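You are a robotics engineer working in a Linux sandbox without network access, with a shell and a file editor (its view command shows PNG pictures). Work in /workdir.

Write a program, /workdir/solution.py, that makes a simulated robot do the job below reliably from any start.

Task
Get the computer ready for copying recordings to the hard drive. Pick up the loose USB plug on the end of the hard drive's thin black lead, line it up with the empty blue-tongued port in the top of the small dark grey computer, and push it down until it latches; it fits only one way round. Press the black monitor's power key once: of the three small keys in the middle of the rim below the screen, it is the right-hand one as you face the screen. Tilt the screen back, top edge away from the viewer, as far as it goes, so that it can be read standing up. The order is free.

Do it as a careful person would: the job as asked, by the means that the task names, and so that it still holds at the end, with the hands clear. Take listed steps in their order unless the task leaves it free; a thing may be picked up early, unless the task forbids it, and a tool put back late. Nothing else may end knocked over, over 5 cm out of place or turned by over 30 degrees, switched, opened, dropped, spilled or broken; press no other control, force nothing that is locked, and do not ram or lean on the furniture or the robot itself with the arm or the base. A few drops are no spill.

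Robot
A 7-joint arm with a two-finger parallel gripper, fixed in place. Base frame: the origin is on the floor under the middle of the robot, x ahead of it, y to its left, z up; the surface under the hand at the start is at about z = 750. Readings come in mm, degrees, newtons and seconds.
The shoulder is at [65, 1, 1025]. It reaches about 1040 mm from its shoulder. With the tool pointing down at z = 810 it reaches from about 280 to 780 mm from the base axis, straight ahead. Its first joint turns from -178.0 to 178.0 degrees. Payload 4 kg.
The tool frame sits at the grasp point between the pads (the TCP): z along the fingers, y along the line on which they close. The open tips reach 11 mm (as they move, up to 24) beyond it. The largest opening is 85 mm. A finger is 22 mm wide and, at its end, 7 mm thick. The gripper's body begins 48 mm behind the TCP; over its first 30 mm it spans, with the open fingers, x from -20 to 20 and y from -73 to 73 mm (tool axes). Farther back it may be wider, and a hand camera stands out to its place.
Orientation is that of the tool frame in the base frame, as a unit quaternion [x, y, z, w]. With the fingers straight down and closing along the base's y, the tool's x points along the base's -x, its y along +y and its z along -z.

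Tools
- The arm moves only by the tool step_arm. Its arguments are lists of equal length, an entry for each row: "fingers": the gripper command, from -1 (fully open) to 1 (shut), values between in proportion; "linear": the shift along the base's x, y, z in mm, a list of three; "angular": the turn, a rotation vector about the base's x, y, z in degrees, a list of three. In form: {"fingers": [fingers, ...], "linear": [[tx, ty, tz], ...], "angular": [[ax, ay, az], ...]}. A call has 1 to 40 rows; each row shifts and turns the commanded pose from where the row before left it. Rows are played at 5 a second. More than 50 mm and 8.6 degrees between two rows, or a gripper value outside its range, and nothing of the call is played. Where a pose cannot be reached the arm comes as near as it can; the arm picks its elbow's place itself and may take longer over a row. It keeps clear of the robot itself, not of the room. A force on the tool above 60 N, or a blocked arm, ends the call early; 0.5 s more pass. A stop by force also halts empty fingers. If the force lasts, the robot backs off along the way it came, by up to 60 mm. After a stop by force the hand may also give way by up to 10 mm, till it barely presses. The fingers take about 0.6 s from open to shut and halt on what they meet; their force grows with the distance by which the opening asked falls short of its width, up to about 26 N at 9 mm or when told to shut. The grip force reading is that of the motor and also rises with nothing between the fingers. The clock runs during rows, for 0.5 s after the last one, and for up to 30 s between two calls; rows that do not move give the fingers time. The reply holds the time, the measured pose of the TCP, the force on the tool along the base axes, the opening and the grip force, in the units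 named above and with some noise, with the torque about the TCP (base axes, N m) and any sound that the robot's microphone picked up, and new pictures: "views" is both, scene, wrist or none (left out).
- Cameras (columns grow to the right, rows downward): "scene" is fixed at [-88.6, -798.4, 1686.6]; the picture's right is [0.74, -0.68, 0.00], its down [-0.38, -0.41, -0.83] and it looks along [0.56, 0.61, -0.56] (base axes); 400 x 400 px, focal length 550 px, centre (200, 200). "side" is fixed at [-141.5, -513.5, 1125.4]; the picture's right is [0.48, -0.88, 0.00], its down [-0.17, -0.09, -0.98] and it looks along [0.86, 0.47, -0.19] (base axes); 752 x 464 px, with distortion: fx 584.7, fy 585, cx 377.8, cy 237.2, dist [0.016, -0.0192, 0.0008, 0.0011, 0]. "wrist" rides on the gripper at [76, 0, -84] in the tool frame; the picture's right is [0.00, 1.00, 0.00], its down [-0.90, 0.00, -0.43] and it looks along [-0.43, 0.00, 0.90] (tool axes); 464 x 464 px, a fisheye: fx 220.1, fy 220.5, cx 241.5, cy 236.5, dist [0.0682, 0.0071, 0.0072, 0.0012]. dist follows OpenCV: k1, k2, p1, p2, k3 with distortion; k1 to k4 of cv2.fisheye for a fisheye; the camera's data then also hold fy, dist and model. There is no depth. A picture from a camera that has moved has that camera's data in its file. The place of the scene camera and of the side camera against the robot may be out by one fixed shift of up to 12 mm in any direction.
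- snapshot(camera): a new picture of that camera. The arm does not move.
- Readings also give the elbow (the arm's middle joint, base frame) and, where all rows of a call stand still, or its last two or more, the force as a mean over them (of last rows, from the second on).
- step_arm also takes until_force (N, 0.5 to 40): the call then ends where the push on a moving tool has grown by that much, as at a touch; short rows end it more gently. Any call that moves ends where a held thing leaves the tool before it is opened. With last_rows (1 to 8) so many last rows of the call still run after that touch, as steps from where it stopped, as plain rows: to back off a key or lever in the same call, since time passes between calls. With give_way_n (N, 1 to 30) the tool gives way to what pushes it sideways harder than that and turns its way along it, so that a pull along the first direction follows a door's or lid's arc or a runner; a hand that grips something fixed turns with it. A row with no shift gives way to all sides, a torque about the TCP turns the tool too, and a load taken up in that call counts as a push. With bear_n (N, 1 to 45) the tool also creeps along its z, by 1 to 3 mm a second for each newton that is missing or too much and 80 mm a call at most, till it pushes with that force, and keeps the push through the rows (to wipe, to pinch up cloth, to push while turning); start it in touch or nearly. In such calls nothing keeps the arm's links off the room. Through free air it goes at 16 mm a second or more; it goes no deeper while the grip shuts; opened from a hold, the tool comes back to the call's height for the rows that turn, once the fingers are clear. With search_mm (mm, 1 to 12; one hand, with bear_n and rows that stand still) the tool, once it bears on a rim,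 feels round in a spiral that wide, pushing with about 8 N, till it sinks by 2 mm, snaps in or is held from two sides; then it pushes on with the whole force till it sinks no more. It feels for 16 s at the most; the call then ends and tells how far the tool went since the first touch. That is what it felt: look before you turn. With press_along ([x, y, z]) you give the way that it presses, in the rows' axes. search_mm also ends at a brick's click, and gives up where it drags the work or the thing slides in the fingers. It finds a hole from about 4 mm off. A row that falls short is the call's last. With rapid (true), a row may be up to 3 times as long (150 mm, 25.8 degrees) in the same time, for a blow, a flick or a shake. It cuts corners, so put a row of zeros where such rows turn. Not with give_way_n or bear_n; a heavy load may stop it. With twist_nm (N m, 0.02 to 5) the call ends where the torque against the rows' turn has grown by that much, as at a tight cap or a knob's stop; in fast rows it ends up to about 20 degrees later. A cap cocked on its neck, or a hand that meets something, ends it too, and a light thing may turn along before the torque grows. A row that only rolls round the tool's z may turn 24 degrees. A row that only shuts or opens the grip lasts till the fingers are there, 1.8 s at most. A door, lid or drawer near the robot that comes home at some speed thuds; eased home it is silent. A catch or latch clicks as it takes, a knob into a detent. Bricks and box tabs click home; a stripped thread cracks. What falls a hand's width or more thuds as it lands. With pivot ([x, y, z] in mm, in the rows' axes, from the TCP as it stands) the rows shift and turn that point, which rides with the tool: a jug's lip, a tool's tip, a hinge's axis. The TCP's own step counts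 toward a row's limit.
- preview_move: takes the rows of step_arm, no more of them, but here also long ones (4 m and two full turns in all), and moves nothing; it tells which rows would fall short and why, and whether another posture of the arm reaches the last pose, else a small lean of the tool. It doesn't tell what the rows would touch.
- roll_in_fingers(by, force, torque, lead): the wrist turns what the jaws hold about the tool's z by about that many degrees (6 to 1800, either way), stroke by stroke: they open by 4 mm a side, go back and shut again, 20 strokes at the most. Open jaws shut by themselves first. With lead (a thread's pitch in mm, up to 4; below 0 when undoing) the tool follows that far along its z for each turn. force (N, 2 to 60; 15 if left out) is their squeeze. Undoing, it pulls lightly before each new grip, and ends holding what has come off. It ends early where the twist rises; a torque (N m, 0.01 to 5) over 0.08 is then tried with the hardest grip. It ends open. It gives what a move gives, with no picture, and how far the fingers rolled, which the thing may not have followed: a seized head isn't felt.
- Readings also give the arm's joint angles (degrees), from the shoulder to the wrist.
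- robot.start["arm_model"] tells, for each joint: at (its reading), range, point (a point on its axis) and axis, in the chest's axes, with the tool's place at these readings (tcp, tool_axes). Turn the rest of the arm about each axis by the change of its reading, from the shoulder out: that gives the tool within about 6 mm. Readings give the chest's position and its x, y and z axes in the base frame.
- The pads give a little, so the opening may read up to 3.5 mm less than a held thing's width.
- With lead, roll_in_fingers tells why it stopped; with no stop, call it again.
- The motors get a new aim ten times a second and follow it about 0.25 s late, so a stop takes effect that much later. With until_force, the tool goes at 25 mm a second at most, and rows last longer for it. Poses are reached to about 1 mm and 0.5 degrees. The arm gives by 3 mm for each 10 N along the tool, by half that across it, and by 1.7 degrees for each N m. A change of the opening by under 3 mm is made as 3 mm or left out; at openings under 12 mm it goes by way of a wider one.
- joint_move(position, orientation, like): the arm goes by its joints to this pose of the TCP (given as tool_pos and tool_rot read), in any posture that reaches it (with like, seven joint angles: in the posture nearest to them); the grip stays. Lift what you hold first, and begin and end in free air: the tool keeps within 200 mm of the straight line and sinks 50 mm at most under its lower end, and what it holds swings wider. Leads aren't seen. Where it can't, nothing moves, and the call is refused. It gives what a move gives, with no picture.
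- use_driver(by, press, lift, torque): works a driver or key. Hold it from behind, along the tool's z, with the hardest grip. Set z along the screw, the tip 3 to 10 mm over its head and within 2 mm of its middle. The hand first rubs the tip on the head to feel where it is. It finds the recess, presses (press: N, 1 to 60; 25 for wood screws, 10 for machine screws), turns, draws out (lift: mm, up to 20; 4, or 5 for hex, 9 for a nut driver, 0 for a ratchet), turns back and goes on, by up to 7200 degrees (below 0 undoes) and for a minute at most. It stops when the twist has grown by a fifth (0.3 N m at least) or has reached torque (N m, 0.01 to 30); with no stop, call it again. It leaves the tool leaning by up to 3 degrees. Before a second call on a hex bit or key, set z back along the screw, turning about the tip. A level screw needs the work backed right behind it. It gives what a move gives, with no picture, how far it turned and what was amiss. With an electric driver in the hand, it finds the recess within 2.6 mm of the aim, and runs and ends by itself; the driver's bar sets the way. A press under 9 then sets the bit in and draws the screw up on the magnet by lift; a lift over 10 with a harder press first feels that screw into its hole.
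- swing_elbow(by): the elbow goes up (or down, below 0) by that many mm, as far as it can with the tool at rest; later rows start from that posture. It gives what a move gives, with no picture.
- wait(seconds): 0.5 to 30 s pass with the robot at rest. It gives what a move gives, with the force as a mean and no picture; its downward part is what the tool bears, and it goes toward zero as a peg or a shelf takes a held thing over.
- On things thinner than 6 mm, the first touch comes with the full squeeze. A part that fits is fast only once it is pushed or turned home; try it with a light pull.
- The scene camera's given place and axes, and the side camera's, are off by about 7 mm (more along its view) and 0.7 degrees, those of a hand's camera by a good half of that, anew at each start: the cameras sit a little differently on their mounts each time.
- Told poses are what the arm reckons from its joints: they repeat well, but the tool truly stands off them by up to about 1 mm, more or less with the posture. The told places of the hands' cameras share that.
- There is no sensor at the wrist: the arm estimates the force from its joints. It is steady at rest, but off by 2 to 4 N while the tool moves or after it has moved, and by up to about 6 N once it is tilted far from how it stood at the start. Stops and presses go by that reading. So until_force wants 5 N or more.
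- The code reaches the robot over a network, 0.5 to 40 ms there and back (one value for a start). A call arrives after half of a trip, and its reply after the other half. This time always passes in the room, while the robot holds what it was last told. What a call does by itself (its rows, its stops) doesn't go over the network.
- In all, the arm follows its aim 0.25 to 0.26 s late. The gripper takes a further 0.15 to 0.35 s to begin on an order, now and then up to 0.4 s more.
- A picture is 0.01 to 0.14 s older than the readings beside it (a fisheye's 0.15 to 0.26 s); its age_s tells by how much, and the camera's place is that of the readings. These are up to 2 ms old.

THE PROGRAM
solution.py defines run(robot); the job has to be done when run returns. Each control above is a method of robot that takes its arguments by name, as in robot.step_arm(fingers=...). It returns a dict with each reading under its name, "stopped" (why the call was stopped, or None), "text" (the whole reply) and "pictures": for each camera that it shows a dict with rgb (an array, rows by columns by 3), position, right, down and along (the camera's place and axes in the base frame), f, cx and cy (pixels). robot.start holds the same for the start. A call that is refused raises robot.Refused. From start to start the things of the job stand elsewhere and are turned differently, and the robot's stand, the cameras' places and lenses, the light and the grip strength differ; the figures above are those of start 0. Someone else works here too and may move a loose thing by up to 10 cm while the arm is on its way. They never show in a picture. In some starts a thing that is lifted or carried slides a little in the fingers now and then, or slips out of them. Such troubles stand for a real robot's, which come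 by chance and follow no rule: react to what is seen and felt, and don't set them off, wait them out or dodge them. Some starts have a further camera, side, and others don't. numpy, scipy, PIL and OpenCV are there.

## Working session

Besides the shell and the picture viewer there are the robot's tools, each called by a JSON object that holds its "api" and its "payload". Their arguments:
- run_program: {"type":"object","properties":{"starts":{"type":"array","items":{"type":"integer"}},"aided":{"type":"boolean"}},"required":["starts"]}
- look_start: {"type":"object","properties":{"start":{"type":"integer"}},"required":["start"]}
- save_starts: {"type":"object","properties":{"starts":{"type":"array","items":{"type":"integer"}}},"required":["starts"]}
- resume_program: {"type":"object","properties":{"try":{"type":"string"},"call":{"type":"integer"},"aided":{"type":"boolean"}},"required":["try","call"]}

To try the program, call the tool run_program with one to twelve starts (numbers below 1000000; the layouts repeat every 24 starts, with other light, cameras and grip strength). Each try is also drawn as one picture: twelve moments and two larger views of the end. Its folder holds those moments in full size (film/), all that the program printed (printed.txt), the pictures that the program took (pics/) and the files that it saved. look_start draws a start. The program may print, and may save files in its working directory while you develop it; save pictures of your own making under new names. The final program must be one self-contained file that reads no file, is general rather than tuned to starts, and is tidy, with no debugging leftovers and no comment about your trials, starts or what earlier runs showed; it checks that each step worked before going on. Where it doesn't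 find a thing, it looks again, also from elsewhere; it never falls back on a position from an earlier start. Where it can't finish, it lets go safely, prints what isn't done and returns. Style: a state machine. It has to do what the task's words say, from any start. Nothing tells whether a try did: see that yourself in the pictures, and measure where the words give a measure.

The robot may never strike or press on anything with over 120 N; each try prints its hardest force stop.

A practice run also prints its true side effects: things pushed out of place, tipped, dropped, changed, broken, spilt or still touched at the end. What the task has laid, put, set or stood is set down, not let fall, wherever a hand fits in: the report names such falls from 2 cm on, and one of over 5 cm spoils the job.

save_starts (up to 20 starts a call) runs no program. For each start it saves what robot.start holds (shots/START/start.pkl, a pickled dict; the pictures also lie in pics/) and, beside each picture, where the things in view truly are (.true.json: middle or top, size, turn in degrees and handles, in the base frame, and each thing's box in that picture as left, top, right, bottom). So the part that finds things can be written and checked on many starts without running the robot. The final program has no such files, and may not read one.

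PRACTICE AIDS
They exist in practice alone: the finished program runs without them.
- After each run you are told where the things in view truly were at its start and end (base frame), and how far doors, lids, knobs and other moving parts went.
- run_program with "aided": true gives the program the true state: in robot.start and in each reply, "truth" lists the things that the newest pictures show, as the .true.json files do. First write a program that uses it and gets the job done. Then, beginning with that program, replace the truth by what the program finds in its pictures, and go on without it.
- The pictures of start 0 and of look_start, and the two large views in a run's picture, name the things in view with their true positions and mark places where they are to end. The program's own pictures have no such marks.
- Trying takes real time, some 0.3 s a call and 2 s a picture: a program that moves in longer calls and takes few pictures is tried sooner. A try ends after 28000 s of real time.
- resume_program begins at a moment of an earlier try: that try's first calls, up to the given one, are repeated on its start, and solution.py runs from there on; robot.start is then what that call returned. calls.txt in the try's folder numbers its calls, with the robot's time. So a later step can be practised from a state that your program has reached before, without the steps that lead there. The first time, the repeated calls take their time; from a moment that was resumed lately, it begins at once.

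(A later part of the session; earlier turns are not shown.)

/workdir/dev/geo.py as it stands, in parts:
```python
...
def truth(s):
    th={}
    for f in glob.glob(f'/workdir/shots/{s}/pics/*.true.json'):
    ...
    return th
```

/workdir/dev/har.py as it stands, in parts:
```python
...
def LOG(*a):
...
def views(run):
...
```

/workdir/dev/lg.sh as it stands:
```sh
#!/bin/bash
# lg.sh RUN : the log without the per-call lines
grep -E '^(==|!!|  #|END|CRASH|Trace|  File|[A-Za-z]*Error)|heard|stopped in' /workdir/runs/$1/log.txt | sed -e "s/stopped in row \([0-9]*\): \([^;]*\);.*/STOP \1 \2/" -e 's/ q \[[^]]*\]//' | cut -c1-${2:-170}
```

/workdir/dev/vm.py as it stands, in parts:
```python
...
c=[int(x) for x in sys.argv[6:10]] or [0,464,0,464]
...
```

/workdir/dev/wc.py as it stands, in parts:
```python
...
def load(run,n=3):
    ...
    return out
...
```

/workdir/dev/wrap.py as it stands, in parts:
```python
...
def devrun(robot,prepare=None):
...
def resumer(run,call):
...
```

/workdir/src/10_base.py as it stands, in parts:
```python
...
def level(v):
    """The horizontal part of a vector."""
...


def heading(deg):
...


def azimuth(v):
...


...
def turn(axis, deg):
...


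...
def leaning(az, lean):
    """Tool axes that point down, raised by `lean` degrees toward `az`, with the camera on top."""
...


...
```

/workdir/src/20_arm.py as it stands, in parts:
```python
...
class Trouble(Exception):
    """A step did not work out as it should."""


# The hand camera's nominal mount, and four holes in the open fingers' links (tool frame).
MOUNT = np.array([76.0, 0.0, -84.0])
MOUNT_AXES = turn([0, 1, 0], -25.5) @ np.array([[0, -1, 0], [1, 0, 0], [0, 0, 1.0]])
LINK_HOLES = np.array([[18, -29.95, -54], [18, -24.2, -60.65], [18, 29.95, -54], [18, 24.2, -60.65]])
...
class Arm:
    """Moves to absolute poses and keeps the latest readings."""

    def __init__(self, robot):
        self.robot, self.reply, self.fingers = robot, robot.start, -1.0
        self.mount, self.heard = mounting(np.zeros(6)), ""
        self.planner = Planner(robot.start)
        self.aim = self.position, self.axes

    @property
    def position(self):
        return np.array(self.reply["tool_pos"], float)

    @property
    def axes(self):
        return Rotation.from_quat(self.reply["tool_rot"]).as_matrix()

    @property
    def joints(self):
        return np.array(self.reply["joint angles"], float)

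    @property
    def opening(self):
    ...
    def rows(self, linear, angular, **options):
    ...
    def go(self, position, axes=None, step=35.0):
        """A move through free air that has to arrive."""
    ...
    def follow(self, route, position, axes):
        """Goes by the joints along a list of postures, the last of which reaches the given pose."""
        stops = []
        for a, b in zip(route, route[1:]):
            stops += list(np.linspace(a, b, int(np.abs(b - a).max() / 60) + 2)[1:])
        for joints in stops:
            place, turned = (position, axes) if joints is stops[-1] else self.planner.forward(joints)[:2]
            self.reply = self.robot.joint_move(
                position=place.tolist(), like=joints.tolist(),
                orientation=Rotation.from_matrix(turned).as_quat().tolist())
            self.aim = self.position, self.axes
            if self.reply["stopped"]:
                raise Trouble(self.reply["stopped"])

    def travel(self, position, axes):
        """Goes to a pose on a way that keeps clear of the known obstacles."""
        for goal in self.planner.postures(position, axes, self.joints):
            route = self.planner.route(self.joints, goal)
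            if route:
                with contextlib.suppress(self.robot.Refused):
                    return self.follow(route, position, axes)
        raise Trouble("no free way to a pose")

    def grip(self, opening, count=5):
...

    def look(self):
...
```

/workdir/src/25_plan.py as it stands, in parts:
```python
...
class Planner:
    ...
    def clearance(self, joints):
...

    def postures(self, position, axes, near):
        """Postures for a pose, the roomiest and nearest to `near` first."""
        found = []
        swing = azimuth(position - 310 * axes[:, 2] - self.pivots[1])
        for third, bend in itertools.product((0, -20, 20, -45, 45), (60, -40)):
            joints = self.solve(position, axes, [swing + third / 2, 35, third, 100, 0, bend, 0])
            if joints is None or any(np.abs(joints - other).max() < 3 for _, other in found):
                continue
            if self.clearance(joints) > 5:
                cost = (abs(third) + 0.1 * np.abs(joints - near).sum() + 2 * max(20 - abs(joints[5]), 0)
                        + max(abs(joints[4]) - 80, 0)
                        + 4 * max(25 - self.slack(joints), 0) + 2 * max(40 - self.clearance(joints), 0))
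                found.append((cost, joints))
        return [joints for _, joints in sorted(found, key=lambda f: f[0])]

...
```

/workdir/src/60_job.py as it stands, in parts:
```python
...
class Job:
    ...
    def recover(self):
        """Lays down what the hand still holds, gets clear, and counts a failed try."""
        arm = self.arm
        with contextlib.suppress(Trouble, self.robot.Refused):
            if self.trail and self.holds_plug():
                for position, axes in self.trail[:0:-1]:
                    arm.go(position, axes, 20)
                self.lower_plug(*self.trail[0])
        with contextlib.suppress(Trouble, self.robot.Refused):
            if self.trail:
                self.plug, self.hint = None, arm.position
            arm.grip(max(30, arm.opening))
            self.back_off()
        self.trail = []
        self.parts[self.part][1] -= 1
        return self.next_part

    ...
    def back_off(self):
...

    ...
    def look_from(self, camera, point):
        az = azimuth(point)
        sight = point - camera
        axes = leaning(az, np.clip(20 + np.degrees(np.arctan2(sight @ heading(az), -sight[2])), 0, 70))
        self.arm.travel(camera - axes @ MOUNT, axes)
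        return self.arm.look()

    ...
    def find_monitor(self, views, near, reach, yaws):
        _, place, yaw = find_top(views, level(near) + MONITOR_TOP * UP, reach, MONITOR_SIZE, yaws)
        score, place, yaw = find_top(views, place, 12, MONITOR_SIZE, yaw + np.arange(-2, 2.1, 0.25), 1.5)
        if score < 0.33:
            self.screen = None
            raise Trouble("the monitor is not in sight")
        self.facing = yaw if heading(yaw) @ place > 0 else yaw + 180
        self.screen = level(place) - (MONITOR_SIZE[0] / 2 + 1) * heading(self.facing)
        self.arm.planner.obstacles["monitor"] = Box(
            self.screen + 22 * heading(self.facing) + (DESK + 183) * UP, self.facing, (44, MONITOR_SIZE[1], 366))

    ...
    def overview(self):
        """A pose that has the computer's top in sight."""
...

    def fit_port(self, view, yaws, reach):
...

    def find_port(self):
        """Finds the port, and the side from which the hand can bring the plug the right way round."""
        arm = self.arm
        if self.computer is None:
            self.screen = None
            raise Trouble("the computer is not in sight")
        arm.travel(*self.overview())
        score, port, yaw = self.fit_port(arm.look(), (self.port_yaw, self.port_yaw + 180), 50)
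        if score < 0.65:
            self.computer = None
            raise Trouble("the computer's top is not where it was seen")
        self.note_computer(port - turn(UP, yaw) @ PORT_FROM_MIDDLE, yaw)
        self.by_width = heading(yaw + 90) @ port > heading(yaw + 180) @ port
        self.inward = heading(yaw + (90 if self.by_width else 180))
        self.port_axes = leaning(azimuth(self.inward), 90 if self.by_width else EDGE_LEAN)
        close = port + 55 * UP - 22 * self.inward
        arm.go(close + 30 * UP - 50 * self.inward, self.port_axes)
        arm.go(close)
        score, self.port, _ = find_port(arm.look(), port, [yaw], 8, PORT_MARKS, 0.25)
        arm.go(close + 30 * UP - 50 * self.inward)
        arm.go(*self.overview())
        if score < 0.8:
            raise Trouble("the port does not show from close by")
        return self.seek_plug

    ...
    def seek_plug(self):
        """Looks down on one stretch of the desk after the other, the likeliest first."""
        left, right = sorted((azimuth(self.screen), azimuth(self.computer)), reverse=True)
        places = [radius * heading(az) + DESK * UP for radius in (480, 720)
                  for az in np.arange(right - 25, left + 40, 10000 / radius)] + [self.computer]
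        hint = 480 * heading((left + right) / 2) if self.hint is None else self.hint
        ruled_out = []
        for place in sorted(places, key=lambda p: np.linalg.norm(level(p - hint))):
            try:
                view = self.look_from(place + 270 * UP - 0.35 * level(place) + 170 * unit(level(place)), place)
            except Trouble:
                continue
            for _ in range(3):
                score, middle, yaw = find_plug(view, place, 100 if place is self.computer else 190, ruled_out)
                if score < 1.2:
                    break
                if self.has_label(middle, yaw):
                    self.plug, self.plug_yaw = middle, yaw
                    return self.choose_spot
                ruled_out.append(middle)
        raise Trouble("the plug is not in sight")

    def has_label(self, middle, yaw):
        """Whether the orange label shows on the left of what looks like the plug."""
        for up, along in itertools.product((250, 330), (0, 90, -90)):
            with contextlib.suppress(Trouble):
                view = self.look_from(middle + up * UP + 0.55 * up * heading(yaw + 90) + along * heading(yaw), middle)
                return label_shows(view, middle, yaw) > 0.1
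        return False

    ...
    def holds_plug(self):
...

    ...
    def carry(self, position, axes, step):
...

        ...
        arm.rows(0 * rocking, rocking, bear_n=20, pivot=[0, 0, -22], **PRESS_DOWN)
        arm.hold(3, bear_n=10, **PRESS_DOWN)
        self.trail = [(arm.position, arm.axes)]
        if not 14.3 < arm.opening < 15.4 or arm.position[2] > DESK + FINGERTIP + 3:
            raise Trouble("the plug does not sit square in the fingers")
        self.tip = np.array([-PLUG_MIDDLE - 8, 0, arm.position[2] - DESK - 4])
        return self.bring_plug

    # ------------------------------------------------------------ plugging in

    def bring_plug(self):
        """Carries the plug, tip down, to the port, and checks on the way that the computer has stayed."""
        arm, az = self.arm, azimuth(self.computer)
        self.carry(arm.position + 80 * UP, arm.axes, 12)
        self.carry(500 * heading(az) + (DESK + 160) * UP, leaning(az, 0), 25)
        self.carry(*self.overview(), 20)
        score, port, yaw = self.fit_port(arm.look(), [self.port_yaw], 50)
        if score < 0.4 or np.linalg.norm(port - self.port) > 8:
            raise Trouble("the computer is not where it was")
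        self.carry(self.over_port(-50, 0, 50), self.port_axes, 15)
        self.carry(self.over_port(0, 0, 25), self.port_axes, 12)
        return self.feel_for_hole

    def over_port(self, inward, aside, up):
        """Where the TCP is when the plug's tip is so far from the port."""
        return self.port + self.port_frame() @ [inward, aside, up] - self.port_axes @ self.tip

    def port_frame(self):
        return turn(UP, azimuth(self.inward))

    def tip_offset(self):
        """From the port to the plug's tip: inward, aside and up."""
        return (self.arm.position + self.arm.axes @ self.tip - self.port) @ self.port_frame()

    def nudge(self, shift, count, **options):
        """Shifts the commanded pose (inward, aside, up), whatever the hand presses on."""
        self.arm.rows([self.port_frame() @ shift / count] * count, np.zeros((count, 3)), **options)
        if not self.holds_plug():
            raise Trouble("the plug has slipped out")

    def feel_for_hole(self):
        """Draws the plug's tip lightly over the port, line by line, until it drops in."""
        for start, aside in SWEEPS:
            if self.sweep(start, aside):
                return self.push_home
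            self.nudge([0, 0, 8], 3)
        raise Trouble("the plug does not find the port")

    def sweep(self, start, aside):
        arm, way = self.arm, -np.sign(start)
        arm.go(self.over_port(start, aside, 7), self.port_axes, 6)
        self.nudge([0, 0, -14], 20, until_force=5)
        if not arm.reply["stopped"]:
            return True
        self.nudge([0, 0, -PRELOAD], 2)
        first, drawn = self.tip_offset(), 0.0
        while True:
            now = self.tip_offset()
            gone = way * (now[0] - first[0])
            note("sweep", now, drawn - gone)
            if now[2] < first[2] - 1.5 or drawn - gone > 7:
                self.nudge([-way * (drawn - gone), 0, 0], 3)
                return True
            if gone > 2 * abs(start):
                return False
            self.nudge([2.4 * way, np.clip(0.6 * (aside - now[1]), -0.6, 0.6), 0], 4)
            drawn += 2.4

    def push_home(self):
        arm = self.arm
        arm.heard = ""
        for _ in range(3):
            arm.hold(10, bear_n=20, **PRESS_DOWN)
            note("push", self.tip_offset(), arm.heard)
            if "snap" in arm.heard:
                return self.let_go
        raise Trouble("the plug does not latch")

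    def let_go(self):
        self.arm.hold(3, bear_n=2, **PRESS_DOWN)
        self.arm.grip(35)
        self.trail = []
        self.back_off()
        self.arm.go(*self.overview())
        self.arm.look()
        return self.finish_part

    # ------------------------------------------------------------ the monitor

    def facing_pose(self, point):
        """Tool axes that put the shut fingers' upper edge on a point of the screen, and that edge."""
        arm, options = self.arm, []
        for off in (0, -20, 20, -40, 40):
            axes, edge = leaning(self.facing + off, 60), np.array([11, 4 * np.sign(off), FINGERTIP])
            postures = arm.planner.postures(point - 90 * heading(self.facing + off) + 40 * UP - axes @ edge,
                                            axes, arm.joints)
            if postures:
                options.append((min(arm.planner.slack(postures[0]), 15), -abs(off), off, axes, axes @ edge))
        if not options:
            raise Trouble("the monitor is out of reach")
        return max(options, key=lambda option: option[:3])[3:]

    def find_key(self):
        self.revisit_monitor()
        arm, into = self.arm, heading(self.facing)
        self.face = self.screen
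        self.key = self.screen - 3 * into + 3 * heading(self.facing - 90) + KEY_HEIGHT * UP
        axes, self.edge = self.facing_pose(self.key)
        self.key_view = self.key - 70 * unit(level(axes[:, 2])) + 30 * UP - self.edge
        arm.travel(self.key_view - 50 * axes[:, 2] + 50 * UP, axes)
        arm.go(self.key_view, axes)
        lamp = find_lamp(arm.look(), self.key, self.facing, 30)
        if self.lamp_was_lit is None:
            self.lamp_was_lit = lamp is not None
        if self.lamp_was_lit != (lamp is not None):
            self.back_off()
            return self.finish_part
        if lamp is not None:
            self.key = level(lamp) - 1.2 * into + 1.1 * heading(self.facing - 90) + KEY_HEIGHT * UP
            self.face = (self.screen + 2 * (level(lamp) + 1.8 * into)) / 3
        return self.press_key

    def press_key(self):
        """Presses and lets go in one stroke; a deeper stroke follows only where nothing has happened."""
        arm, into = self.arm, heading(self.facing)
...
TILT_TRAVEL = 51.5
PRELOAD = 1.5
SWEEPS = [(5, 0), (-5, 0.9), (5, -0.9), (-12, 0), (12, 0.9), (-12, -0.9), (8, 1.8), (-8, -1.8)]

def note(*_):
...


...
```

View /workdir/start0/pics/000_side.png

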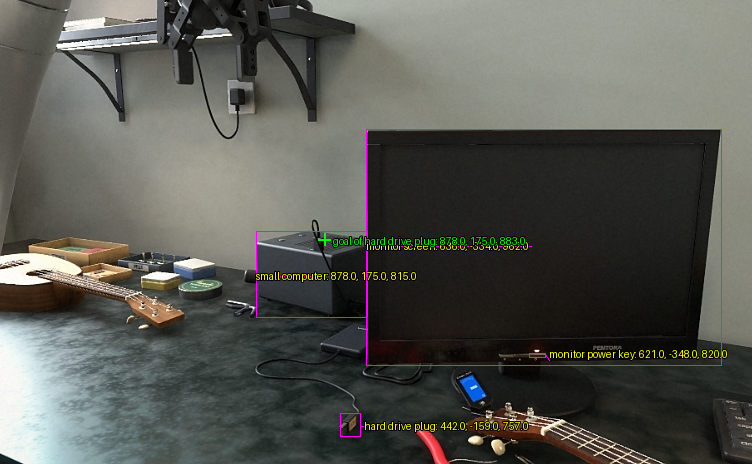

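```bash
cd /workdir && python3 - <<'E'
import json,glob,numpy as np
t=json.load(open('shots/0/pics/000_scene.true.json')) if glob.glob('shots/0/pics/000_scene.true.json') else None
print(glob.glob('shots/0/pics/*'))
for x in (t if isinstance(t,list) else t.get('things',t)):
    print({k:v for k,v in x.items() if k not in('box','handles')})
E
cat dev/core.py dev/har.py; grep -E "sweep|push" runs/034_start10/log.txt | head -20
```

```text
['shots/0/pics/000_wrist.true.json', 'shots/0/pics/000_scene.png', 'shots/0/pics/000_side.true.json', 'shots/0/pics/000_wrist.json', 'shots/0/pics/000_scene.json', 'shots/0/pics/000_scene.true.json', 'shots/0/pics/000_wrist.png', 'shots/0/pics/000_side.json', 'shots/0/pics/000_side.png']
{'name': 'hard drive plug', 'centre': [442.0, -159.0, 757.0], 'size': [15.0, 8.0, 46.0], 'yaw': 33.0, 'tilt': 90, 'foot_top_z': [750.0, 765.0]}
{'name': 'small computer', 'centre': [878.0, 175.0, 815.0], 'size': [170.0, 220.0, 130.0], 'yaw': 172.0, 'tilt': 0, 'foot_top_z': [750.0, 880.0]}
{'name': 'monitor power key', 'centre': [621.0, -348.0, 820.0], 'moves': 'slides', 'axis': [0.86, 0.51, 0.0], 'now': -0.0, 'shut_open': [0.0, 1.0]}
{'name': 'monitor screen', 'centre': [636.0, -334.0, 962.0], 'moves': 'turns', 'axis': [0.51, -0.86, 0.0], 'pivot': [660.0, -320.0, 920.0], 'now': 0.0, 'shut_open': [-15.0, 4.0]}
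"""Loads the pieces in src/ as one namespace (dev only)."""
import glob as _g
for _f in sorted(_g.glob('/workdir/src/*.py')): exec(compile(open(_f).read(),_f,'exec'))
"""Dev harness: logs every call, records views."""
import sys,pickle,os; sys.path.insert(0,'/workdir/dev')
import numpy as np
SKIP=('time','tool_pos','tool_rot','contact_force','ft_torque','opening','finger_force','joint angles','elbow','chest position','chest axes',"joints allow a turn about the tool's z of",'mean force')
def LOG(*a):
    with open('log.txt','a') as f: print(*a,file=f)
class Spy:
    def __init__(s,r): s.r=r; s.start=r.start; s.Refused=r.Refused; s.n=0; s.last=r.start; s.T={t['name']:t for t in r.start.get('truth',[])}
    def __getattr__(s,k):
        f=getattr(s.r,k)
        def g(**a):
            l=f(**a)
            if k=='preview_move': return l
            s.n+=1
            for t in l.get('truth',[]): s.T[t['name']]=t
            if 'tool_pos' in l:
                s.last=l
                ex=[x for x in l['text'].split('\n') if x.split(':')[0] not in SKIP and 'picture' not in x]
                LOG(s.n,k[:5],l['time'],l['tool_pos'],'F',l['contact_force'],'o',l['opening'],l['finger_force'],'q',[round(x) for x in l['joint angles']],l['stopped'] or '',ex or '','PIC' if l.get('pictures') else '')
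            return l
        return g
def keep(v,tag,spy=None):
    with open('views.pkl','ab') as f: pickle.dump((tag,v.rgb,v.focal,v.centre,v.dist,v.position,v.axes,dict(spy.T) if spy else {},v.tcp,v.tool),f)
    return v
def views(run):
    import core; out=[]
    with open(f'/workdir/runs/{run}/views.pkl','rb') as f:
        while True:
            try: t=pickle.load(f)
            except EOFError: return out
            v=core.View.__new__(core.View); v.tag,v.rgb,v.focal,v.centre,v.dist,v.position,v.axes,v.T=t[:8]; out.append(v)
            v.picture=dict(rgb=v.rgb,f=v.focal[0],fy=v.focal[1],cx=v.centre[0]+.5,cy=v.centre[1]+.5,dist=v.dist)
            if len(t)>8: v.tcp,v.tool=t[8:]; continue
            if os.path.exists(f'/workdir/runs/{run}/mount.pkl'):
                m=pickle.load(open(f'/workdir/runs/{run}/mount.pkl','rb')); v.tool=v.axes@m[1].T; v.tcp=v.position-v.tool@m[0]; v.mount=m

DATA=[f'033_start{s}' for s in (96,100,101,105,108,113,114,116,118,143)]
def truth_of(run):
    import geo; return geo.truth(int(run.split('start')[1])%24)
  # sweep [4.9 0.5 0.5] 0.0
  # sweep [4.2 0.3 0.5] 1.7
  # sweep [1.5 0.1 0.7] 1.46
  # sweep [-2.3  0.4  0.3] -0.01
  # sweep [-4.1 -0.1  0.2] 0.65
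  # sweep [-4.6 -0.5  0.2] 2.51
  # sweep [-6.2 -0.7  0.2] 3.37
  # sweep [-4.9  1.  -0.4] 0.0
  # sweep [-2.7  0.5 -0.2] 0.24
  # sweep [-0.9  0.6  0.1] 0.84
  # sweep [1.1 0.6 0.3] 1.19
  # sweep [3.3 0.8 0.4] 1.45
  # sweep [5.2 0.8 0.7] 1.9
  # sweep [ 4.9 -1.6  0.8] 0.0
  # sweep [ 3.  -1.5  0.7] 0.51
  # sweep [ 1.5 -1.8  0.6] 1.41
  # sweep [-1.5 -1.8  0.6] 0.81
  # sweep [-4.9  0.3 -0.8] -0.18
== push_home call 92
  # push [-4.3  0.3 -0.9] 
```

```bash
cd /workdir && cat dev/vm.py && python3 - <<'E'
import sys; sys.path.insert(0,'dev')
from har import *
import core,cv2,geo
from core import *
vs=views('034_start10'); print([(i,v.tag) for i,v in enumerate(vs)][:24])
v=vs[5]; w=views('035_start10')[-1]
out=[cv2.resize(x.rgb[60:400,70:410],None,fx=1.6,fy=1.6,interpolation=cv2.INTER_CUBIC) for x in (v,w)]
cv2.imwrite('view/a.png',np.hstack(out)[...,::-1])
for s in range(24):
    T=geo.truth(s); c=T['small computer']; p=np.array(c['centre'])+turn(UP,c['yaw'])@PORT_FROM_MIDDLE
    print(s,c['yaw'],np.round(p[:2]),round(np.hypot(*p[:2])),end=' | ')
E
```

```text
import sys; sys.path.insert(0,'/workdir/dev')
from har import *; from mont import *
# vm.py run first last cols scale [crop x0 x1 y0 y1]
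vs=views(sys.argv[1])[int(sys.argv[2]):int(sys.argv[3])]
c=[int(x) for x in sys.argv[6:10]] or [0,464,0,464]
mont([gamma(v.rgb[c[2]:c[3],c[0]:c[1],::-1],.65) for v in vs],int(sys.argv[4]),'/workdir/view/a.png',float(sys.argv[5]),[v.tag for v in vs])
[(0, 'survey'), (1, 'survey'), (2, 'survey'), (3, 'survey'), (4, 'find_port'), (5, 'find_port'), (6, 'seek_plug'), (7, 'seek_plug'), (8, 'choose_spot'), (9, 'shift_plug'), (10, 'shift_plug'), (11, 'view_plug'), (12, 'bring_plug'), (13, 'find_port'), (14, 'find_port'), (15, 'seek_plug'), (16, 'seek_plug'), (17, 'seek_plug'), (18, 'seek_plug'), (19, 'seek_plug'), (20, 'seek_plug'), (21, 'seek_plug'), (22, 'seek_plug'), (23, 'seek_plug')]
0 172.0 [913. 241.] 944 | 1 -179.0 [919. 194.] 939 | 2 -98.0 [821. 167.] 838 | 3 -98.0 [815. 146.] 828 | 4 166.0 [937. 204.] 959 | 5 178.0 [879. 129.] 888 | 6 -174.0 [919. 114.] 926 | 7 180.0 [875. 116.] 883 | 8 -175.0 [912. 171.] 928 | 9 -82.0 [813. 141.] 825 | 10 179.0 [960. 159.] 973 | 11 -176.0 [908. 205.] 931 | 12 -123.0 [ 625. -420.] 753 | 13 -173.0 [940. 204.] 961 | 14 -177.0 [915. 131.] 924 | 15 -100.0 [827. 112.] 835 | 16 -103.0 [833. 118.] 842 | 17 -74.0 [824.  99.] 830 | 18 -92.0 [741. 361.] 824 | 19 172.0 [952. 197.] 972 | 20 -165.0 [922. 234.] 952 | 21 -95.0 [837. 189.] 859 | 22 -88.0 [704. 144.] 719 | 23 -141.0 [ 664. -498.] 829 | 
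```

View /workdir/view/a.png

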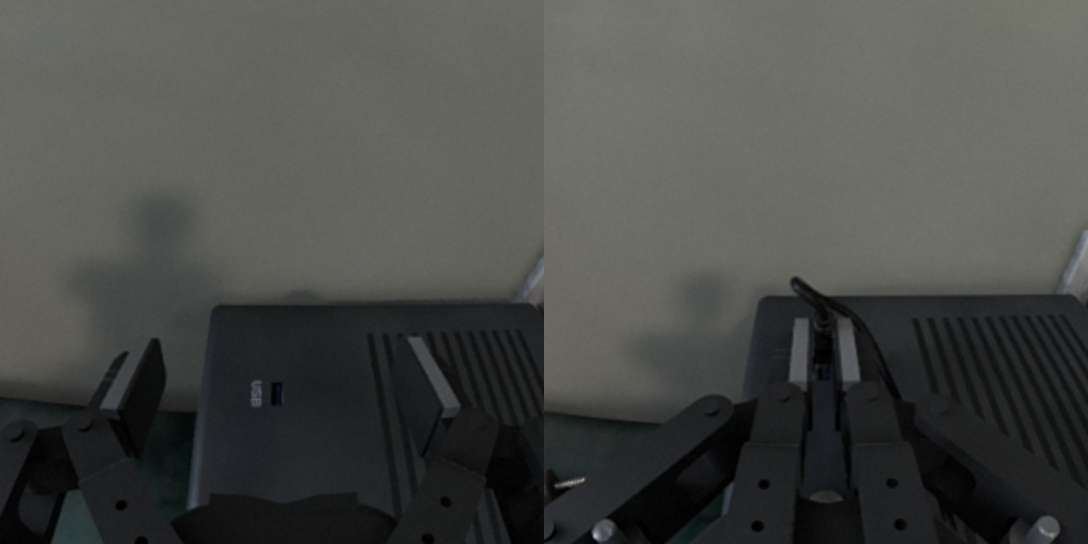

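```bash
cd /workdir && cp -r src /tmp/src_034 && python3 - <<'E'
import re
def sub(path,a,b,cnt=1):
    s=open(path).read(); assert a in s,(path,a[:60]); open(path,'w').write(s.replace(a,b,cnt))
A='src/20_arm.py'
sub(A,'''    """A step did not work out as it should."""
''','''    """A step did not work out as it should."""


class Unreachable(Trouble):
    """There is no free way to a pose; the arm has not moved."""
''')
sub(A,'''            if self.reply["stopped"]:
                raise Trouble(self.reply["stopped"])

    def travel(self, position, axes):
        """Goes to a pose on a way that keeps clear of the known obstacles."""
        for goal in self.planner.postures(position, axes, self.joints):
''','''            if self.reply["stopped"] or np.linalg.norm(self.force) > 25:
                raise Trouble("the arm has met something on its way")

    def travel(self, position, axes, room=10):
        """Goes to a pose on a way that keeps clear of the known obstacles."""
        for goal in self.planner.postures(position, axes, self.joints, room):
''')
sub(A,'raise Trouble("no free way to a pose")','raise Unreachable("no free way to a pose")')
sub(A,'''    @property
    def opening(self):''','''    @property
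    def force(self):
        return np.array(self.reply["contact_force"], float)

    @property
    def opening(self):''')
P='src/25_plan.py'
sub(P,'def postures(self, position, axes, near):','def postures(self, position, axes, near, room=10):')
sub(P,'if self.clearance(joints) > 5:','if self.clearance(joints) > room:')
J='src/60_job.py'
sub(J,'''        self.arm.travel(camera - axes @ MOUNT, axes)
''','''        self.arm.travel(camera - axes @ MOUNT, axes, room=40)
''')
sub(J,'''            self.screen + 22 * heading(self.facing) + (DESK + 183) * UP, self.facing, (44, MONITOR_SIZE[1], 366))''',
'''            self.screen + 75 * heading(self.facing) + (DESK + 183) * UP, self.facing, (150, MONITOR_SIZE[1], 366))''')
sub(J,'''            except Trouble:
                continue''','''            except Unreachable:
                continue''')
sub(J,'''            with contextlib.suppress(Trouble):
                view = self.look_from(middle + up''','''            with contextlib.suppress(Unreachable):
                view = self.look_from(middle + up''')
sub(J,'''        arm = self.arm
        if self.computer is None:
            self.screen = None''','''        arm = self.arm
        if self.port is not None:
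            return self.seek_plug
        if self.computer is None:
            self.screen = None''')
sub(J,'''        arm.go(close + 30 * UP - 50 * self.inward, self.port_axes)
        arm.go(close)
        score, self.port, _ = find_port(arm.look(), port, [yaw], 8, PORT_MARKS, 0.25)
        arm.go(close + 30 * UP - 50 * self.inward)
        arm.go(*self.overview())
        if score < 0.8:
            raise Trouble("the port does not show from close by")
''','''        arm.travel(close + 30 * UP - 50 * self.inward, self.port_axes)
        arm.go(close)
        score, port, _ = find_port(arm.look(), port, [yaw], 8, PORT_MARKS, 0.25)
        arm.go(close + 30 * UP - 50 * self.inward)
        if score < 0.8:
            raise Trouble("the port does not show from close by")
        self.port = port
''')
s=open(J).read()
i=s.index('    # ------------------------------------------------------------ plugging in'); k=s.index('    # ------------------------------------------------------------ the monitor')
s=s[:i]+'''    # ------------------------------------------------------------ plugging in

    def bring_plug(self):
        """Carries the plug, tip down, to the port, and checks on the way that the computer has stayed."""
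        arm, az = self.arm, azimuth(self.computer)
        self.carry(arm.position + 80 * UP, arm.axes, 12)
        self.carry(500 * heading(az) + (DESK + 160) * UP, leaning(az, 0), 25)
        self.carry(*self.overview(), 20)
        score, port, _ = self.fit_port(arm.look(), [self.port_yaw], 50)
        if score < 0.4 or np.linalg.norm(port - self.port) > 9:
            self.port = None
            raise Trouble("the computer is not where it was")
        arm.travel(self.over_port(-50, 0, 50), self.port_axes)
        arm.go(self.over_port(0, 0, 25), step=12)
        self.lines, self.top = iter(SWEEP_LINES), -np.inf
        return self.touch_top

    def port_frame(self):
        return turn(UP, azimuth(self.inward))

    def over_port(self, inward, aside, up):
        """Where the TCP is when the plug's tip is so far from the port."""
        return self.port + self.port_frame() @ [inward, aside, up] - self.port_axes @ self.tip

    def tip_offset(self):
        """From the port to the plug's tip: inward, aside and up."""
        return (self.arm.position + self.arm.axes @ self.tip - self.port) @ self.port_frame()

    def depth(self):
        return self.top - self.tip_offset()[2]

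    def push(self):
        return self.arm.force[2] - self.free_force[2]

    def nudge(self, shift, count=3, **options):
        """Shifts the commanded pose (inward, aside, up) and keeps count of how far the tip is held back from it."""
        before = self.tip_offset()
        stopped = self.arm.rows([self.port_frame() @ shift / count] * count, np.zeros((count, 3)), **options)
        self.strain = np.zeros(3) if stopped else self.strain + shift - (self.tip_offset() - before)
        note("nudge", self.tip_offset(), self.strain, (self.arm.force - self.free_force) @ self.port_frame())
        if not self.holds_plug():
            raise Trouble("the plug has slipped out")
        return stopped

    def touch_top(self):
        """Sets the plug's tip down just beyond the port."""
        self.line = next(self.lines, None)
        if self.line is None:
            raise Trouble("the plug does not find the port")
        reach, aside = self.line
        self.arm.go(self.over_port(reach - 2, aside, max(self.top, 0) + 7), self.port_axes, 6)
        self.free_force, self.strain = self.arm.force, np.zeros(3)
        if not self.nudge([0, 0, -18], 24, until_force=5):
            return self.lift_tip
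        self.nudge([0, 0, -PRELOAD])
        self.top = max(self.top, self.tip_offset()[2])
        return self.sweep

    def sweep(self):
        """Draws the tip lightly back over the port until it drops in."""
        reach, aside = self.line
        for _ in range(30):
            inward, off, _ = self.tip_offset()
            if self.depth() > 2 or self.strain[0] < -6:
                return self.start_in
            if inward < -reach - 2:
                break
            self.nudge([-1.6, np.clip(0.5 * (aside - off), -0.5, 0.5), np.clip(-PRELOAD - self.strain[2], -1.5, 0.5)])
        return self.lift_tip

    def lift_tip(self):
        self.nudge([-self.strain[0], -self.strain[1], 0])
        self.nudge([0, 0, max(self.depth(), 0) + 8 - self.strain[2]], 8)
        return self.touch_top

    def rock(self, inward, aside, push):
        """Leans the plug so many millimetres' worth to the side while the push goes toward so many newtons."""
        self.nudge([inward - self.strain[0], aside - self.strain[1], np.clip((self.push() - push) / 2.5, -2.5, 2.5)])

    def start_in(self):
        """Eases the tip into the port's mouth with a light push."""
        for inward, aside in ((-1, 0), (0, 0), (2, 0), (-3, 0), (0, 2), (0, -2), (4, 0), (-5, 0), (0, 0)):
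            self.rock(inward, aside, 7)
            if self.depth() > 4.5:
                return self.push_home
        return self.lift_tip

    def push_home(self):
        """Pushes firmly, and rocks a plug that sticks, until it latches."""
        self.arm.heard = ""
        for inward in (0,) * 12 + (3, -3, 6, -6, 9, -9, 12, -12, 0, 0):
            self.rock(inward, 0, 26)
            if "snap" in self.arm.heard:
                return self.let_go
        return self.lift_tip

    def let_go(self):
        for _ in range(12):
            self.rock(0, 0, 0)
            if self.push() < 2.5:
                break
        TEST(self)
        self.arm.grip(35)
        self.trail = []
        self.back_off()
        self.arm.look()
        return self.finish_part

'''+s[k:]
s=s.replace('''PRELOAD = 1.5
SWEEPS = [(5, 0), (-5, 0.9), (5, -0.9), (-12, 0), (12, 0.9), (-12, -0.9), (8, 1.8), (-8, -1.8)]''','''PRELOAD = 3.0
SWEEP_LINES = [(9, 0), (14, 1.1), (14, -1.1), (16, 0), (14, 2.2), (14, -2.2)]


def TEST(_):
    pass''')
s=s.replace('''                for position, axes in self.trail[:0:-1]:
''','''                if arm.position[2] > COMPUTER_TOP and np.linalg.norm(level(arm.position - self.computer)) < 200:
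                    arm.go(arm.position + 30 * UP, step=6)
                    arm.travel(*self.overview())
                for position, axes in self.trail[:0:-1]:
''')
open(J,'w').write(s)
E
cat > solution.py <<'E'
import sys; sys.path.insert(0,'/workdir/dev')
from wrap import *
from core import *
import core
def prep(job):
    resumer('034_start10',63)(job); a=job.arm; j=job
    def test(j):
        LOG('  # pull test')
        for k in range(12):
            j.nudge([0,0,1.5])
        raise SystemExit
    core.TEST=test
    def exp():
        a.aim=a.position,a.axes
        a.travel(j.over_port(-50,0,50),j.port_axes); a.go(j.over_port(0,0,25),j.port_axes,12)
        j.lines,j.top=iter(SWEEP_LINES),-np.inf
        return j.touch_top
    return exp
def run(robot):
    try: devrun(robot,prep)
    except SystemExit: pass
E
python3 - <<'E'
import pickle
f=open('/workdir/runs/034_start10/states.pkl','rb')
import sys; sys.path.insert(0,'/workdir/dev')
for i in range(14):
    n,name,d=pickle.load(f); print(n,name,end='; ')
E
```

```text
0 next_part; 0 survey; 11 next_part; 11 find_port; 20 seek_plug; 29 choose_spot; 34 shift_plug; 52 view_plug; 55 grip_faces; 59 bring_plug; 65 feel_for_hole; 92 push_home; 95 recover; 107 next_part; 
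```

```bash
cd /workdir && sed -i "s/resumer('034_start10',63)/resumer('034_start10',65)/" solution.py && sed -n 60,66p runs/034_start10/calls.txt | cut -c1-150
```

```text
60 121.5 s step_arm
61 125.5 s step_arm
62 129.4 s step_arm
63 130.5 s step_arm
64 133.3 s step_arm
65 134.8 s step_arm
66 136.1 s step_arm
```

{"api": "resume_program", "payload": {"try": "034_start10", "call": 63, "aided": true}}

```text
start 10: the program crashed; ended at 131 s after 0 calls; force stops 0; side effects: usb plug is still touched; picture: runs/036_start10/film.png
truly, at the start (base frame, mm): hard drive plug middle [442.0, -159.0, 757.0], turned 33.0 degrees; small computer middle [933.0, 89.0, 815.0], turned 179.0 degrees; monitor power key middle [621.0, -348.0, 820.0], slid to -0.0 (shut 0.0, open 1.0); monitor screen middle [636.0, -334.0, 962.0], turned to 0.0 degrees (shut -15.0, open 4.0); tuner display middle [516.0, -295.0, 800.0], turned to -0.0 degrees (shut -150.0, open 150.0); monitor dimmer key middle [599.0, -312.0, 820.0], slid to -0.0 (shut 0.0, open 1.0); pliers handle middle [433.0, -278.0, 758.0], turned to -0.0 degrees (shut 0.0, open 62.0); clip tuner middle [513.0, -304.0, 774.0], turned -26.0 degrees; side cutting pliers middle [352.0, -279.0, 757.0], turned -90.0 degrees; mahogany ukulele c string tuning peg middle [460.0, -318.0, 768.0], turned to -0.0 degrees (shut 0.0, open 360.0); mahogany ukulele g string tuning peg middle [445.0, -349.0, 776.0], turned to -0.0 degrees (shut 0.0, open 360.0); medium white string offcut middle [422.0, -297.0, 752.0]; monitor brighter key middle [610.0, -330.0, 820.0], slid to -0.0 (shut 0.0, open 1.0); long white string offcut middle [314.0, -342.0, 754.0]; medium white string offcut middle [336.0, -358.0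, 756.0]; hard drive lead middle [540.0, -27.0, 753.0]
truly, at the end (base frame, mm): hard drive plug middle [812.0, 77.0, 1013.0], turned -172.0 degrees; small computer middle [933.0, 89.0, 815.0], turned 179.0 degrees; monitor power key middle [621.0, -348.0, 820.0], slid to -0.0 (shut 0.0, open 1.0); monitor screen middle [636.0, -334.0, 962.0], turned to 0.0 degrees (shut -15.0, open 4.0); hard drive lead middle [726.0, 40.0, 896.0]; video plug middle [861.0, 30.0, 895.0], turned 179.0 degrees; computer power button middle [893.0, 160.0, 881.0], slid to -0.0 (shut 0.0, open 2.0); computer plug middle [1018.0, -60.0, 880.0], turned -90.0 degrees; external hard drive middle [690.0, -25.0, 758.0], turned -90.0 degrees; computer cord middle [954.0, -79.0, 781.0]; monitor video lead middle [835.0, -158.0, 792.0]; capo lever middle [739.0, 265.0, 755.0], turned to 0.0 degrees (shut 0.0, open -24.0); ukulele capo middle [732.0, 292.0, 755.0], turned -90.0 degrees; monitor cord middle [758.0, -159.0, 763.0]; monitor plug middle [1018.0, -180.0, 880.0], turned -90.0 degrees; headphones middle [905.0, 300.0, 1377.0], turned -90.0 degrees
truly, parts that move: monitor power key slides from 0 (shut) to 1 (open) mm: -0 at the start, -0 to -0 on the way, -0 at the end; monitor screen turns from -15 (shut) to 4 (open) degrees: 0 at the start, 0 to 0 on the way, 0 at the end; tuner display turns from -150 (shut) to 150 (open) degrees: -0 at the start, -0 to -0 on the way, -0 at the end; monitor dimmer key slides from 0 (shut) to 1 (open) mm: -0 at the start, -0 to -0 on the way, -0 at the end; pliers handle turns from 0 (shut) to 62 (open) degrees: -0 at the start, -0 to -0 on the way, -0 at the end; mahogany ukulele c string tuning peg turns from 0 (shut) to 360 (open) degrees: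 -0 at the start, -0 to -0 on the way, -0 at the end; mahogany ukulele g string tuning peg turns from 0 (shut) to 360 (open) degrees: -0 at the start, -0 to -0 on the way, -0 at the end; monitor brighter key slides from 0 (shut) to 1 (open) mm: -0 at the start, -0 to -0 on the way, -0 at the end
Traceback (most recent call last):
  File "solution.py", line 20, in run
    try: devrun(robot,prep)
         ~~~~~~^^^^^^^^^^^^
  File "/workdir/dev/wrap.py", line 22, in devrun
    job=core.Job(spy); state=prepare(job) if prepare else job.next_part
                             ~~~~~~~^^^^^
  File "solution.py", line 6, in prep
    resumer('034_start10',65)(job); a=job.arm; j=job
    ~~~~~~~~~~~~~~~~~~~~~~~~~^^^^^
  File "/workdir/dev/wrap.py", line 53, in prepare
    return getattr(job,name)
AttributeError: 'Job' object has no attribute 'feel_for_hole'
```

```bash
cd /workdir && sed -i "s/return getattr(job,name)/return getattr(job,name,None)/" dev/wrap.py && cat > dev/chk.sh <<'E'
#!/bin/bash
# syntax/name check of the concatenated source
cat /workdir/src/*.py > /tmp/all.py; python3 -m pyflakes /tmp/all.py 2>/dev/null || python3 -c "import ast;ast.parse(open('/tmp/all.py').read())"; python3 -c "import sys;sys.path.insert(0,'/workdir/dev');import core"
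E
chmod +x dev/chk.sh; dev/chk.sh; python3 -c "import pyflakes" 
```

```text
Traceback (most recent call last):
  File "<string>", line 1, in <module>
    import pyflakes
ModuleNotFoundError: No module named 'pyflakes'
```

{"api": "resume_program", "payload": {"try": "034_start10", "call": 63, "aided": true}}

```text
start 10: the program ran to its end; ended at 470 s after 204 calls; force stops 0; side effects: none; picture: runs/037_start10/film.png
truly, at the start (base frame, mm): hard drive plug middle [442.0, -159.0, 757.0], turned 33.0 degrees; small computer middle [933.0, 89.0, 815.0], turned 179.0 degrees; monitor power key middle [621.0, -348.0, 820.0], slid to -0.0 (shut 0.0, open 1.0); monitor screen middle [636.0, -334.0, 962.0], turned to 0.0 degrees (shut -15.0, open 4.0); tuner display middle [516.0, -295.0, 800.0], turned to -0.0 degrees (shut -150.0, open 150.0); monitor dimmer key middle [599.0, -312.0, 820.0], slid to -0.0 (shut 0.0, open 1.0); pliers handle middle [433.0, -278.0, 758.0], turned to -0.0 degrees (shut 0.0, open 62.0); clip tuner middle [513.0, -304.0, 774.0], turned -26.0 degrees; side cutting pliers middle [352.0, -279.0, 757.0], turned -90.0 degrees; mahogany ukulele c string tuning peg middle [460.0, -318.0, 768.0], turned to -0.0 degrees (shut 0.0, open 360.0); mahogany ukulele g string tuning peg middle [445.0, -349.0, 776.0], turned to -0.0 degrees (shut 0.0, open 360.0); medium white string offcut middle [422.0, -297.0, 752.0]; monitor brighter key middle [610.0, -330.0, 820.0], slid to -0.0 (shut 0.0, open 1.0); long white string offcut middle [314.0, -342.0, 754.0]; medium white string offcut middle [336.0, -358.0, 756.0]; hard drive lead middle [540.0, -27.0, 753.0]
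truly, at the end (base frame, mm): hard drive plug middle [494.0, 165.0, 756.0], turned 175.0 degrees; small computer middle [937.0, 93.0, 815.0], turned 177.0 degrees; monitor power key middle [621.0, -348.0, 820.0], slid to -0.0 (shut 0.0, open 1.0); monitor screen middle [636.0, -334.0, 962.0], turned to 0.0 degrees (shut -15.0, open 4.0)
truly, parts that move: monitor power key slides from 0 (shut) to 1 (open) mm: -0 at the start, -0 to -0 on the way, -0 at the end; monitor screen turns from -15 (shut) to 4 (open) degrees: 0 at the start, 0 to 0 on the way, 0 at the end; tuner display turns from -150 (shut) to 150 (open) degrees: -0 at the start, -0 to -0 on the way, -0 at the end; monitor dimmer key slides from 0 (shut) to 1 (open) mm: -0 at the start, -0 to -0 on the way, -0 at the end; pliers handle turns from 0 (shut) to 62 (open) degrees: -0 at the start, -0 to -0 on the way, -0 at the end; mahogany ukulele c string tuning peg turns from 0 (shut) to 360 (open) degrees: -0 at the start, -0 to -0 on the way, -0 at the end; mahogany ukulele g string tuning peg turns from 0 (shut) to 360 (open) degrees: -0 at the start, -0 to -0 on the way, -0 at the end; monitor brighter key slides from 0 (shut) to 1 (open) mm: -0 at the start, -0 to -0 on the way, -0 at the end
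touch_top the plug does not find the port
seek_plug the plug is not in sight
seek_plug -1.0047058823529413 is not a number from -1 to 1
seek_plug -1.0047058823529413 is not a number from -1 to 1
seek_plug -1.0047058823529413 is not a number from -1 to 1
seek_plug -1.0047058823529413 is not a number from -1 to 1
seek_plug -1.0047058823529413 is not a number from -1 to 1
seek_plug -1.0047058823529413 is not a number from -1 to 1
find_key -1.0047058823529413 is not a number from -1 to 1
find_key -1.0047058823529413 is not a number from -1 to 1
find_key -1.0047058823529413 is not a number from -1 to 1
push_screen -1.0047058823529413 is not a number from -1 to 1
push_screen -1.0047058823529413 is not a number from -1 to 1
push_screen -1.0047058823529413 is not a number from -1 to 1
END ['the plug is not latched in its port', 'the power key is not pressed', 'the screen is not tilted back']
```

```bash
cd /workdir && dev/lg.sh 037_start10 110 | head -70
```

```text
== exp call 0
== touch_top call 3
5 step_ 143.1 [948.9, 158.2, 914.2] F [-1.1, 3.5, 1.1] o 8.1 25.6 STOP 16 the force on the tool changed by as 
  # nudge [ 7.2 -0.2  0.5] [0. 0. 0.] [0.6 1.7 0.7]
  # nudge [ 7.1 -0.3  0.5] [ 0.  0. -3.] [-0.2  1.4  3.3]
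== sweep call 6
  # nudge [ 7.1 -0.3  0.4] [-1.5  0.2 -3. ] [1.5 1.8 2.9]
  # nudge [ 5.3 -0.1  0.6] [-1.3  0.1 -3.2] [2.  1.5 2.7]
  # nudge [ 3.8 -0.1  0.4] [-1.4  0.2 -2.8] [1.4 1.7 3.7]
  # nudge [ 2.8 -0.2  0.6] [-2.   0.3 -3.2] [1.9 1.9 3.9]
  # nudge [ 0.8 -0.2  0.5] [-1.6  0.4 -2.9] [1.8 1.9 3.5]
  # nudge [0.3 0.  0.5] [-2.7  0.3 -3. ] [2.8 2.1 3. ]
  # nudge [-1.8  0.   0.5] [-2.2  0.3 -3. ] [1.5 2.2 2.8]
  # nudge [-4.2 -0.2 -2.8] [-1.4  0.5  0.3] [ 0.8  2.2 -0.2]
== start_in call 14
  # nudge [-4.3 -0.2 -2.8] [-1.   0.1 -2.2] [-1.3  1.8  1.6]
  # nudge [-3.8 -0.2 -3.3] [-0.4  0.  -3.9] [-3.3  1.1  2.6]
  # nudge [-2.5 -0.1 -5.1] [ 0.7 -0.1 -3.9] [-5.9  1.9  3. ]
== push_home call 17
  # nudge [-2.5 -0.  -5.1] [ 0.  -0.1 -6.3] [-5.8  1.9  4.7]
  # nudge [-2.4  0.1 -5.2] [-0.1 -0.1 -8.7] [-6.6  1.7  6.1]
  # nudge [-2.5 -0.1 -5.5] [  0.1   0.2 -11. ] [-7.3  1.6  7.5]
  # nudge [-1.9 -0.1 -5.7] [ -0.6  -0.  -13.2] [-8.   1.7  8.9]
  # nudge [-1.3  0.  -6. ] [ -0.6  -0.1 -15.4] [-9.6  1.1 11. ]
  # nudge [-0.6  0.  -6.2] [ -0.7  -0.  -17.7] [-10.    0.9  12.5]
  # nudge [ 0.7  0.  -6.7] [ -1.3  -0.  -19.7] [-10.2   0.9  13.6]
  # nudge [ 2.1 -0.  -7.5] [ -1.4   0.1 -21.5] [-10.1   0.9  14.4]
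  # nudge [ 4.2  0.  -8.3] [ -2.1  -0.1 -23.2] [-10.    0.8  15.7]
  # nudge [ 5.3  0.  -8.7] [ -1.1  -0.  -25.2] [-14.7  -0.1  17.6]
  # nudge [ 6.5  0.1 -8.6] [ -1.2  -0.1 -27.8] [-16.6  -0.1  19.6]
  # nudge [ 7.9  0.3 -8.5] [ -1.4  -0.1 -30.4] [-16.3   0.1  20.2]
  # nudge [11.2  0.4 -8. ] [ -0.3  -0.2 -33.3] [-18.9   0.2  23.7]
  # nudge [10.1  0.3 -8.4] [ -1.9   0.1 -33.8] [-17.7  -0.2  23.5]
  # nudge [13.   0.2 -8.8] [  3.1   0.1 -34.4] [-26.6  -0.1  26.7]
  # nudge [ 9.2  0.4 -9.7] [ -2.2  -0.2 -33.2] [-16.5  -0.8  23.7]
  # nudge [13.3  0.4 -9.4] [  4.9  -0.  -34.4] [-27.9  -2.2  28.7]
  # nudge [  8.6   0.4 -10.6] [ -4.2   0.  -32.1] [-11.4  -0.7  21.2]
  # nudge [ 19.2   1.5 -14.9] [  1.3  -1.1 -29.7] [-17.4   1.   22.5]
  # nudge [ 18.7   1.5 -14.9] [-11.5  -0.1 -31.2] [16.2  4.3 18.2]
  # nudge [ 18.8   1.6 -14.9] [ -0.1  -0.  -33.6] [-15.   -0.3  25.2]
  # nudge [ 18.8   1.5 -15. ] [ -0.    0.1 -33.8] [-14.7  -0.3  25.1]
== lift_tip call 39
  # nudge [ 18.8   1.5 -15. ] [  0.    0.  -33.8] [-14.8  -0.2  25.2]
  # nudge [ 17.5   1.2 -15. ] [ 1.3  0.3 23.5] [ 3.5  3.  -7.3]
== touch_top call 41
45 step_ 194.6 [953.7, 159.6, 907.6] F [-2.2, 3.0, -0.4] o 8.1 25.5 STOP 23 the force on the tool changed by a
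  # nudge [12.1  1.6 -6.1] [0. 0. 0.] [ 0.4 -1.   1.6]
  # nudge [12.1  1.7 -6.1] [ 0.  -0.1 -3. ] [-0.8 -1.4  4.3]
== sweep call 46
== start_in call 46
  # nudge [12.1  1.7 -6. ] [-1.   0.  -4.1] [ 1.2 -1.3  4.6]
== push_home call 47
  # nudge [12.1  1.7 -6.1] [ 0.   0.  -6.5] [-2.5 -1.6  7.1]
  # nudge [12.2  1.7 -6.1] [-0.1 -0.  -9.1] [-3.3 -1.7  8.6]
  # nudge [12.3  1.7 -6. ] [ -0.1  -0.  -11.6] [-4.2 -1.8 10. ]
  # nudge [12.4  1.7 -6.1] [ -0.1  -0.  -14.1] [-5.8 -1.9 12.2]
  # nudge [12.5  1.7 -6. ] [ -0.1  -0.  -16.6] [-6.5 -2.  13.7]
  # nudge [12.6  1.7 -6.1] [ -0.2  -0.  -19.1] [-7.8 -2.1 15.9]
  # nudge [13.3  1.8 -5.9] [ -0.7  -0.1 -21.7] [-7.9 -2.2 17.1]
  # nudge [16.   1.7 -6.7] [ -2.7   0.2 -23.4] [-3.5 -1.2 18. ]
  # nudge [19.2  1.9 -7.4] [ -3.2  -0.2 -25.3] [-2.8 -1.1 19. ]
  # nudge [22.7  1.7 -9. ] [ -3.5   0.2 -26.2] [-2.  -0.7 19.3]
  # nudge [ 26.2   1.7 -11.2] [ -3.5  -0.1 -26.5] [-2.8  0.4 19.8]
  # nudge [ 29.    1.8 -14.2] [ -2.8  -0.  -25.9] [-2.9  1.2 19.9]
  # nudge [ 32.8   2.1 -15.1] [ -0.8  -0.3 -27.5] [-4.   0.5 22.5]
  # nudge [ 32.9   2.1 -15.1] [ -3.1  -0.  -28.9] [ 0.7  0.5 22.6]
  # nudge [ 39.8   3.3 -15. ] [ -0.9  -1.2 -30.3] [ 5.   6.3 22.5]
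  # nudge [ 40.    3.4 -15. ] [ -6.2  -0.1 -31.7] [10.1  2.9 23.1]
  # nudge [ 46.    4.5 -15. ] [  3.   -1.1 -32.9] [-17.1  -1.2  27. ]
  # nudge [ 42.7   4.5 -15.2] [ -5.7  -0.  -32.3] [ 7.7  0.8 23.7]
```

```bash
cd /workdir && python3 - <<'E'
def sub(path,a,b,cnt=1):
    s=open(path).read(); assert a in s,(path,a[:60]); open(path,'w').write(s.replace(a,b,cnt))
J='src/60_job.py'
sub(J,'''    def push(self):
        return self.arm.force[2] - self.free_force[2]
''','''    def load(self):
        """The force on the plug: inward, aside and up."""
        return (self.arm.force - self.free_force) @ self.port_frame()
''')
sub(J,'(self.arm.force - self.free_force) @ self.port_frame())\n        if not','self.load())\n        if not')
sub(J,'''    def rock(self, inward, aside, push):
        """Leans the plug so many millimetres' worth to the side while the push goes toward so many newtons."""
        self.nudge([inward - self.strain[0], aside - self.strain[1], np.clip((self.push() - push) / 2.5, -2.5, 2.5)])
''','''    def press(self, inward, aside, down):
        """One step toward pressing the plug with these forces."""
        self.nudge(np.clip((self.load() + [inward, aside, -down]) * [0.35, 0.3, 0.45], -2.5, 2.5))
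''')
sub(J,'''        for inward, aside in ((-1, 0), (0, 0), (2, 0), (-3, 0), (0, 2), (0, -2), (4, 0), (-5, 0), (0, 0)):
            self.rock(inward, aside, 7)''','''        for inward, aside in ((0, 0), (0, 0), (0, 0), (3, 0), (-3, 0), (0, 3), (0, -3), (5, 0), (-5, 0), (0, 0)):
            self.press(inward, aside, 7)''')
sub(J,'''        for inward in (0,) * 12 + (3, -3, 6, -6, 9, -9, 12, -12, 0, 0):
            self.rock(inward, 0, 26)''','''        for inward in (0,) * 20:
            self.press(inward, 0, 28)''')
sub(J,'''                return self.let_go
        return self.lift_tip
''','''                return self.let_go
        raise SystemExit
''')
sub(J,'''            self.rock(0, 0, 0)
            if self.push() < 2.5:''','''            self.press(0, 0, -2)
            if self.load()[2] < 2:''')
sub(J,'arm.grip(max(30, arm.opening))','arm.grip(np.clip(arm.opening, 30, 85))')
sub('solution.py','''        for k in range(12):
            j.nudge([0,0,1.5])''','''        for k in range(12):
            j.press(0,0,-20)''')
E
dev/chk.sh
```

```text
(no output)
```

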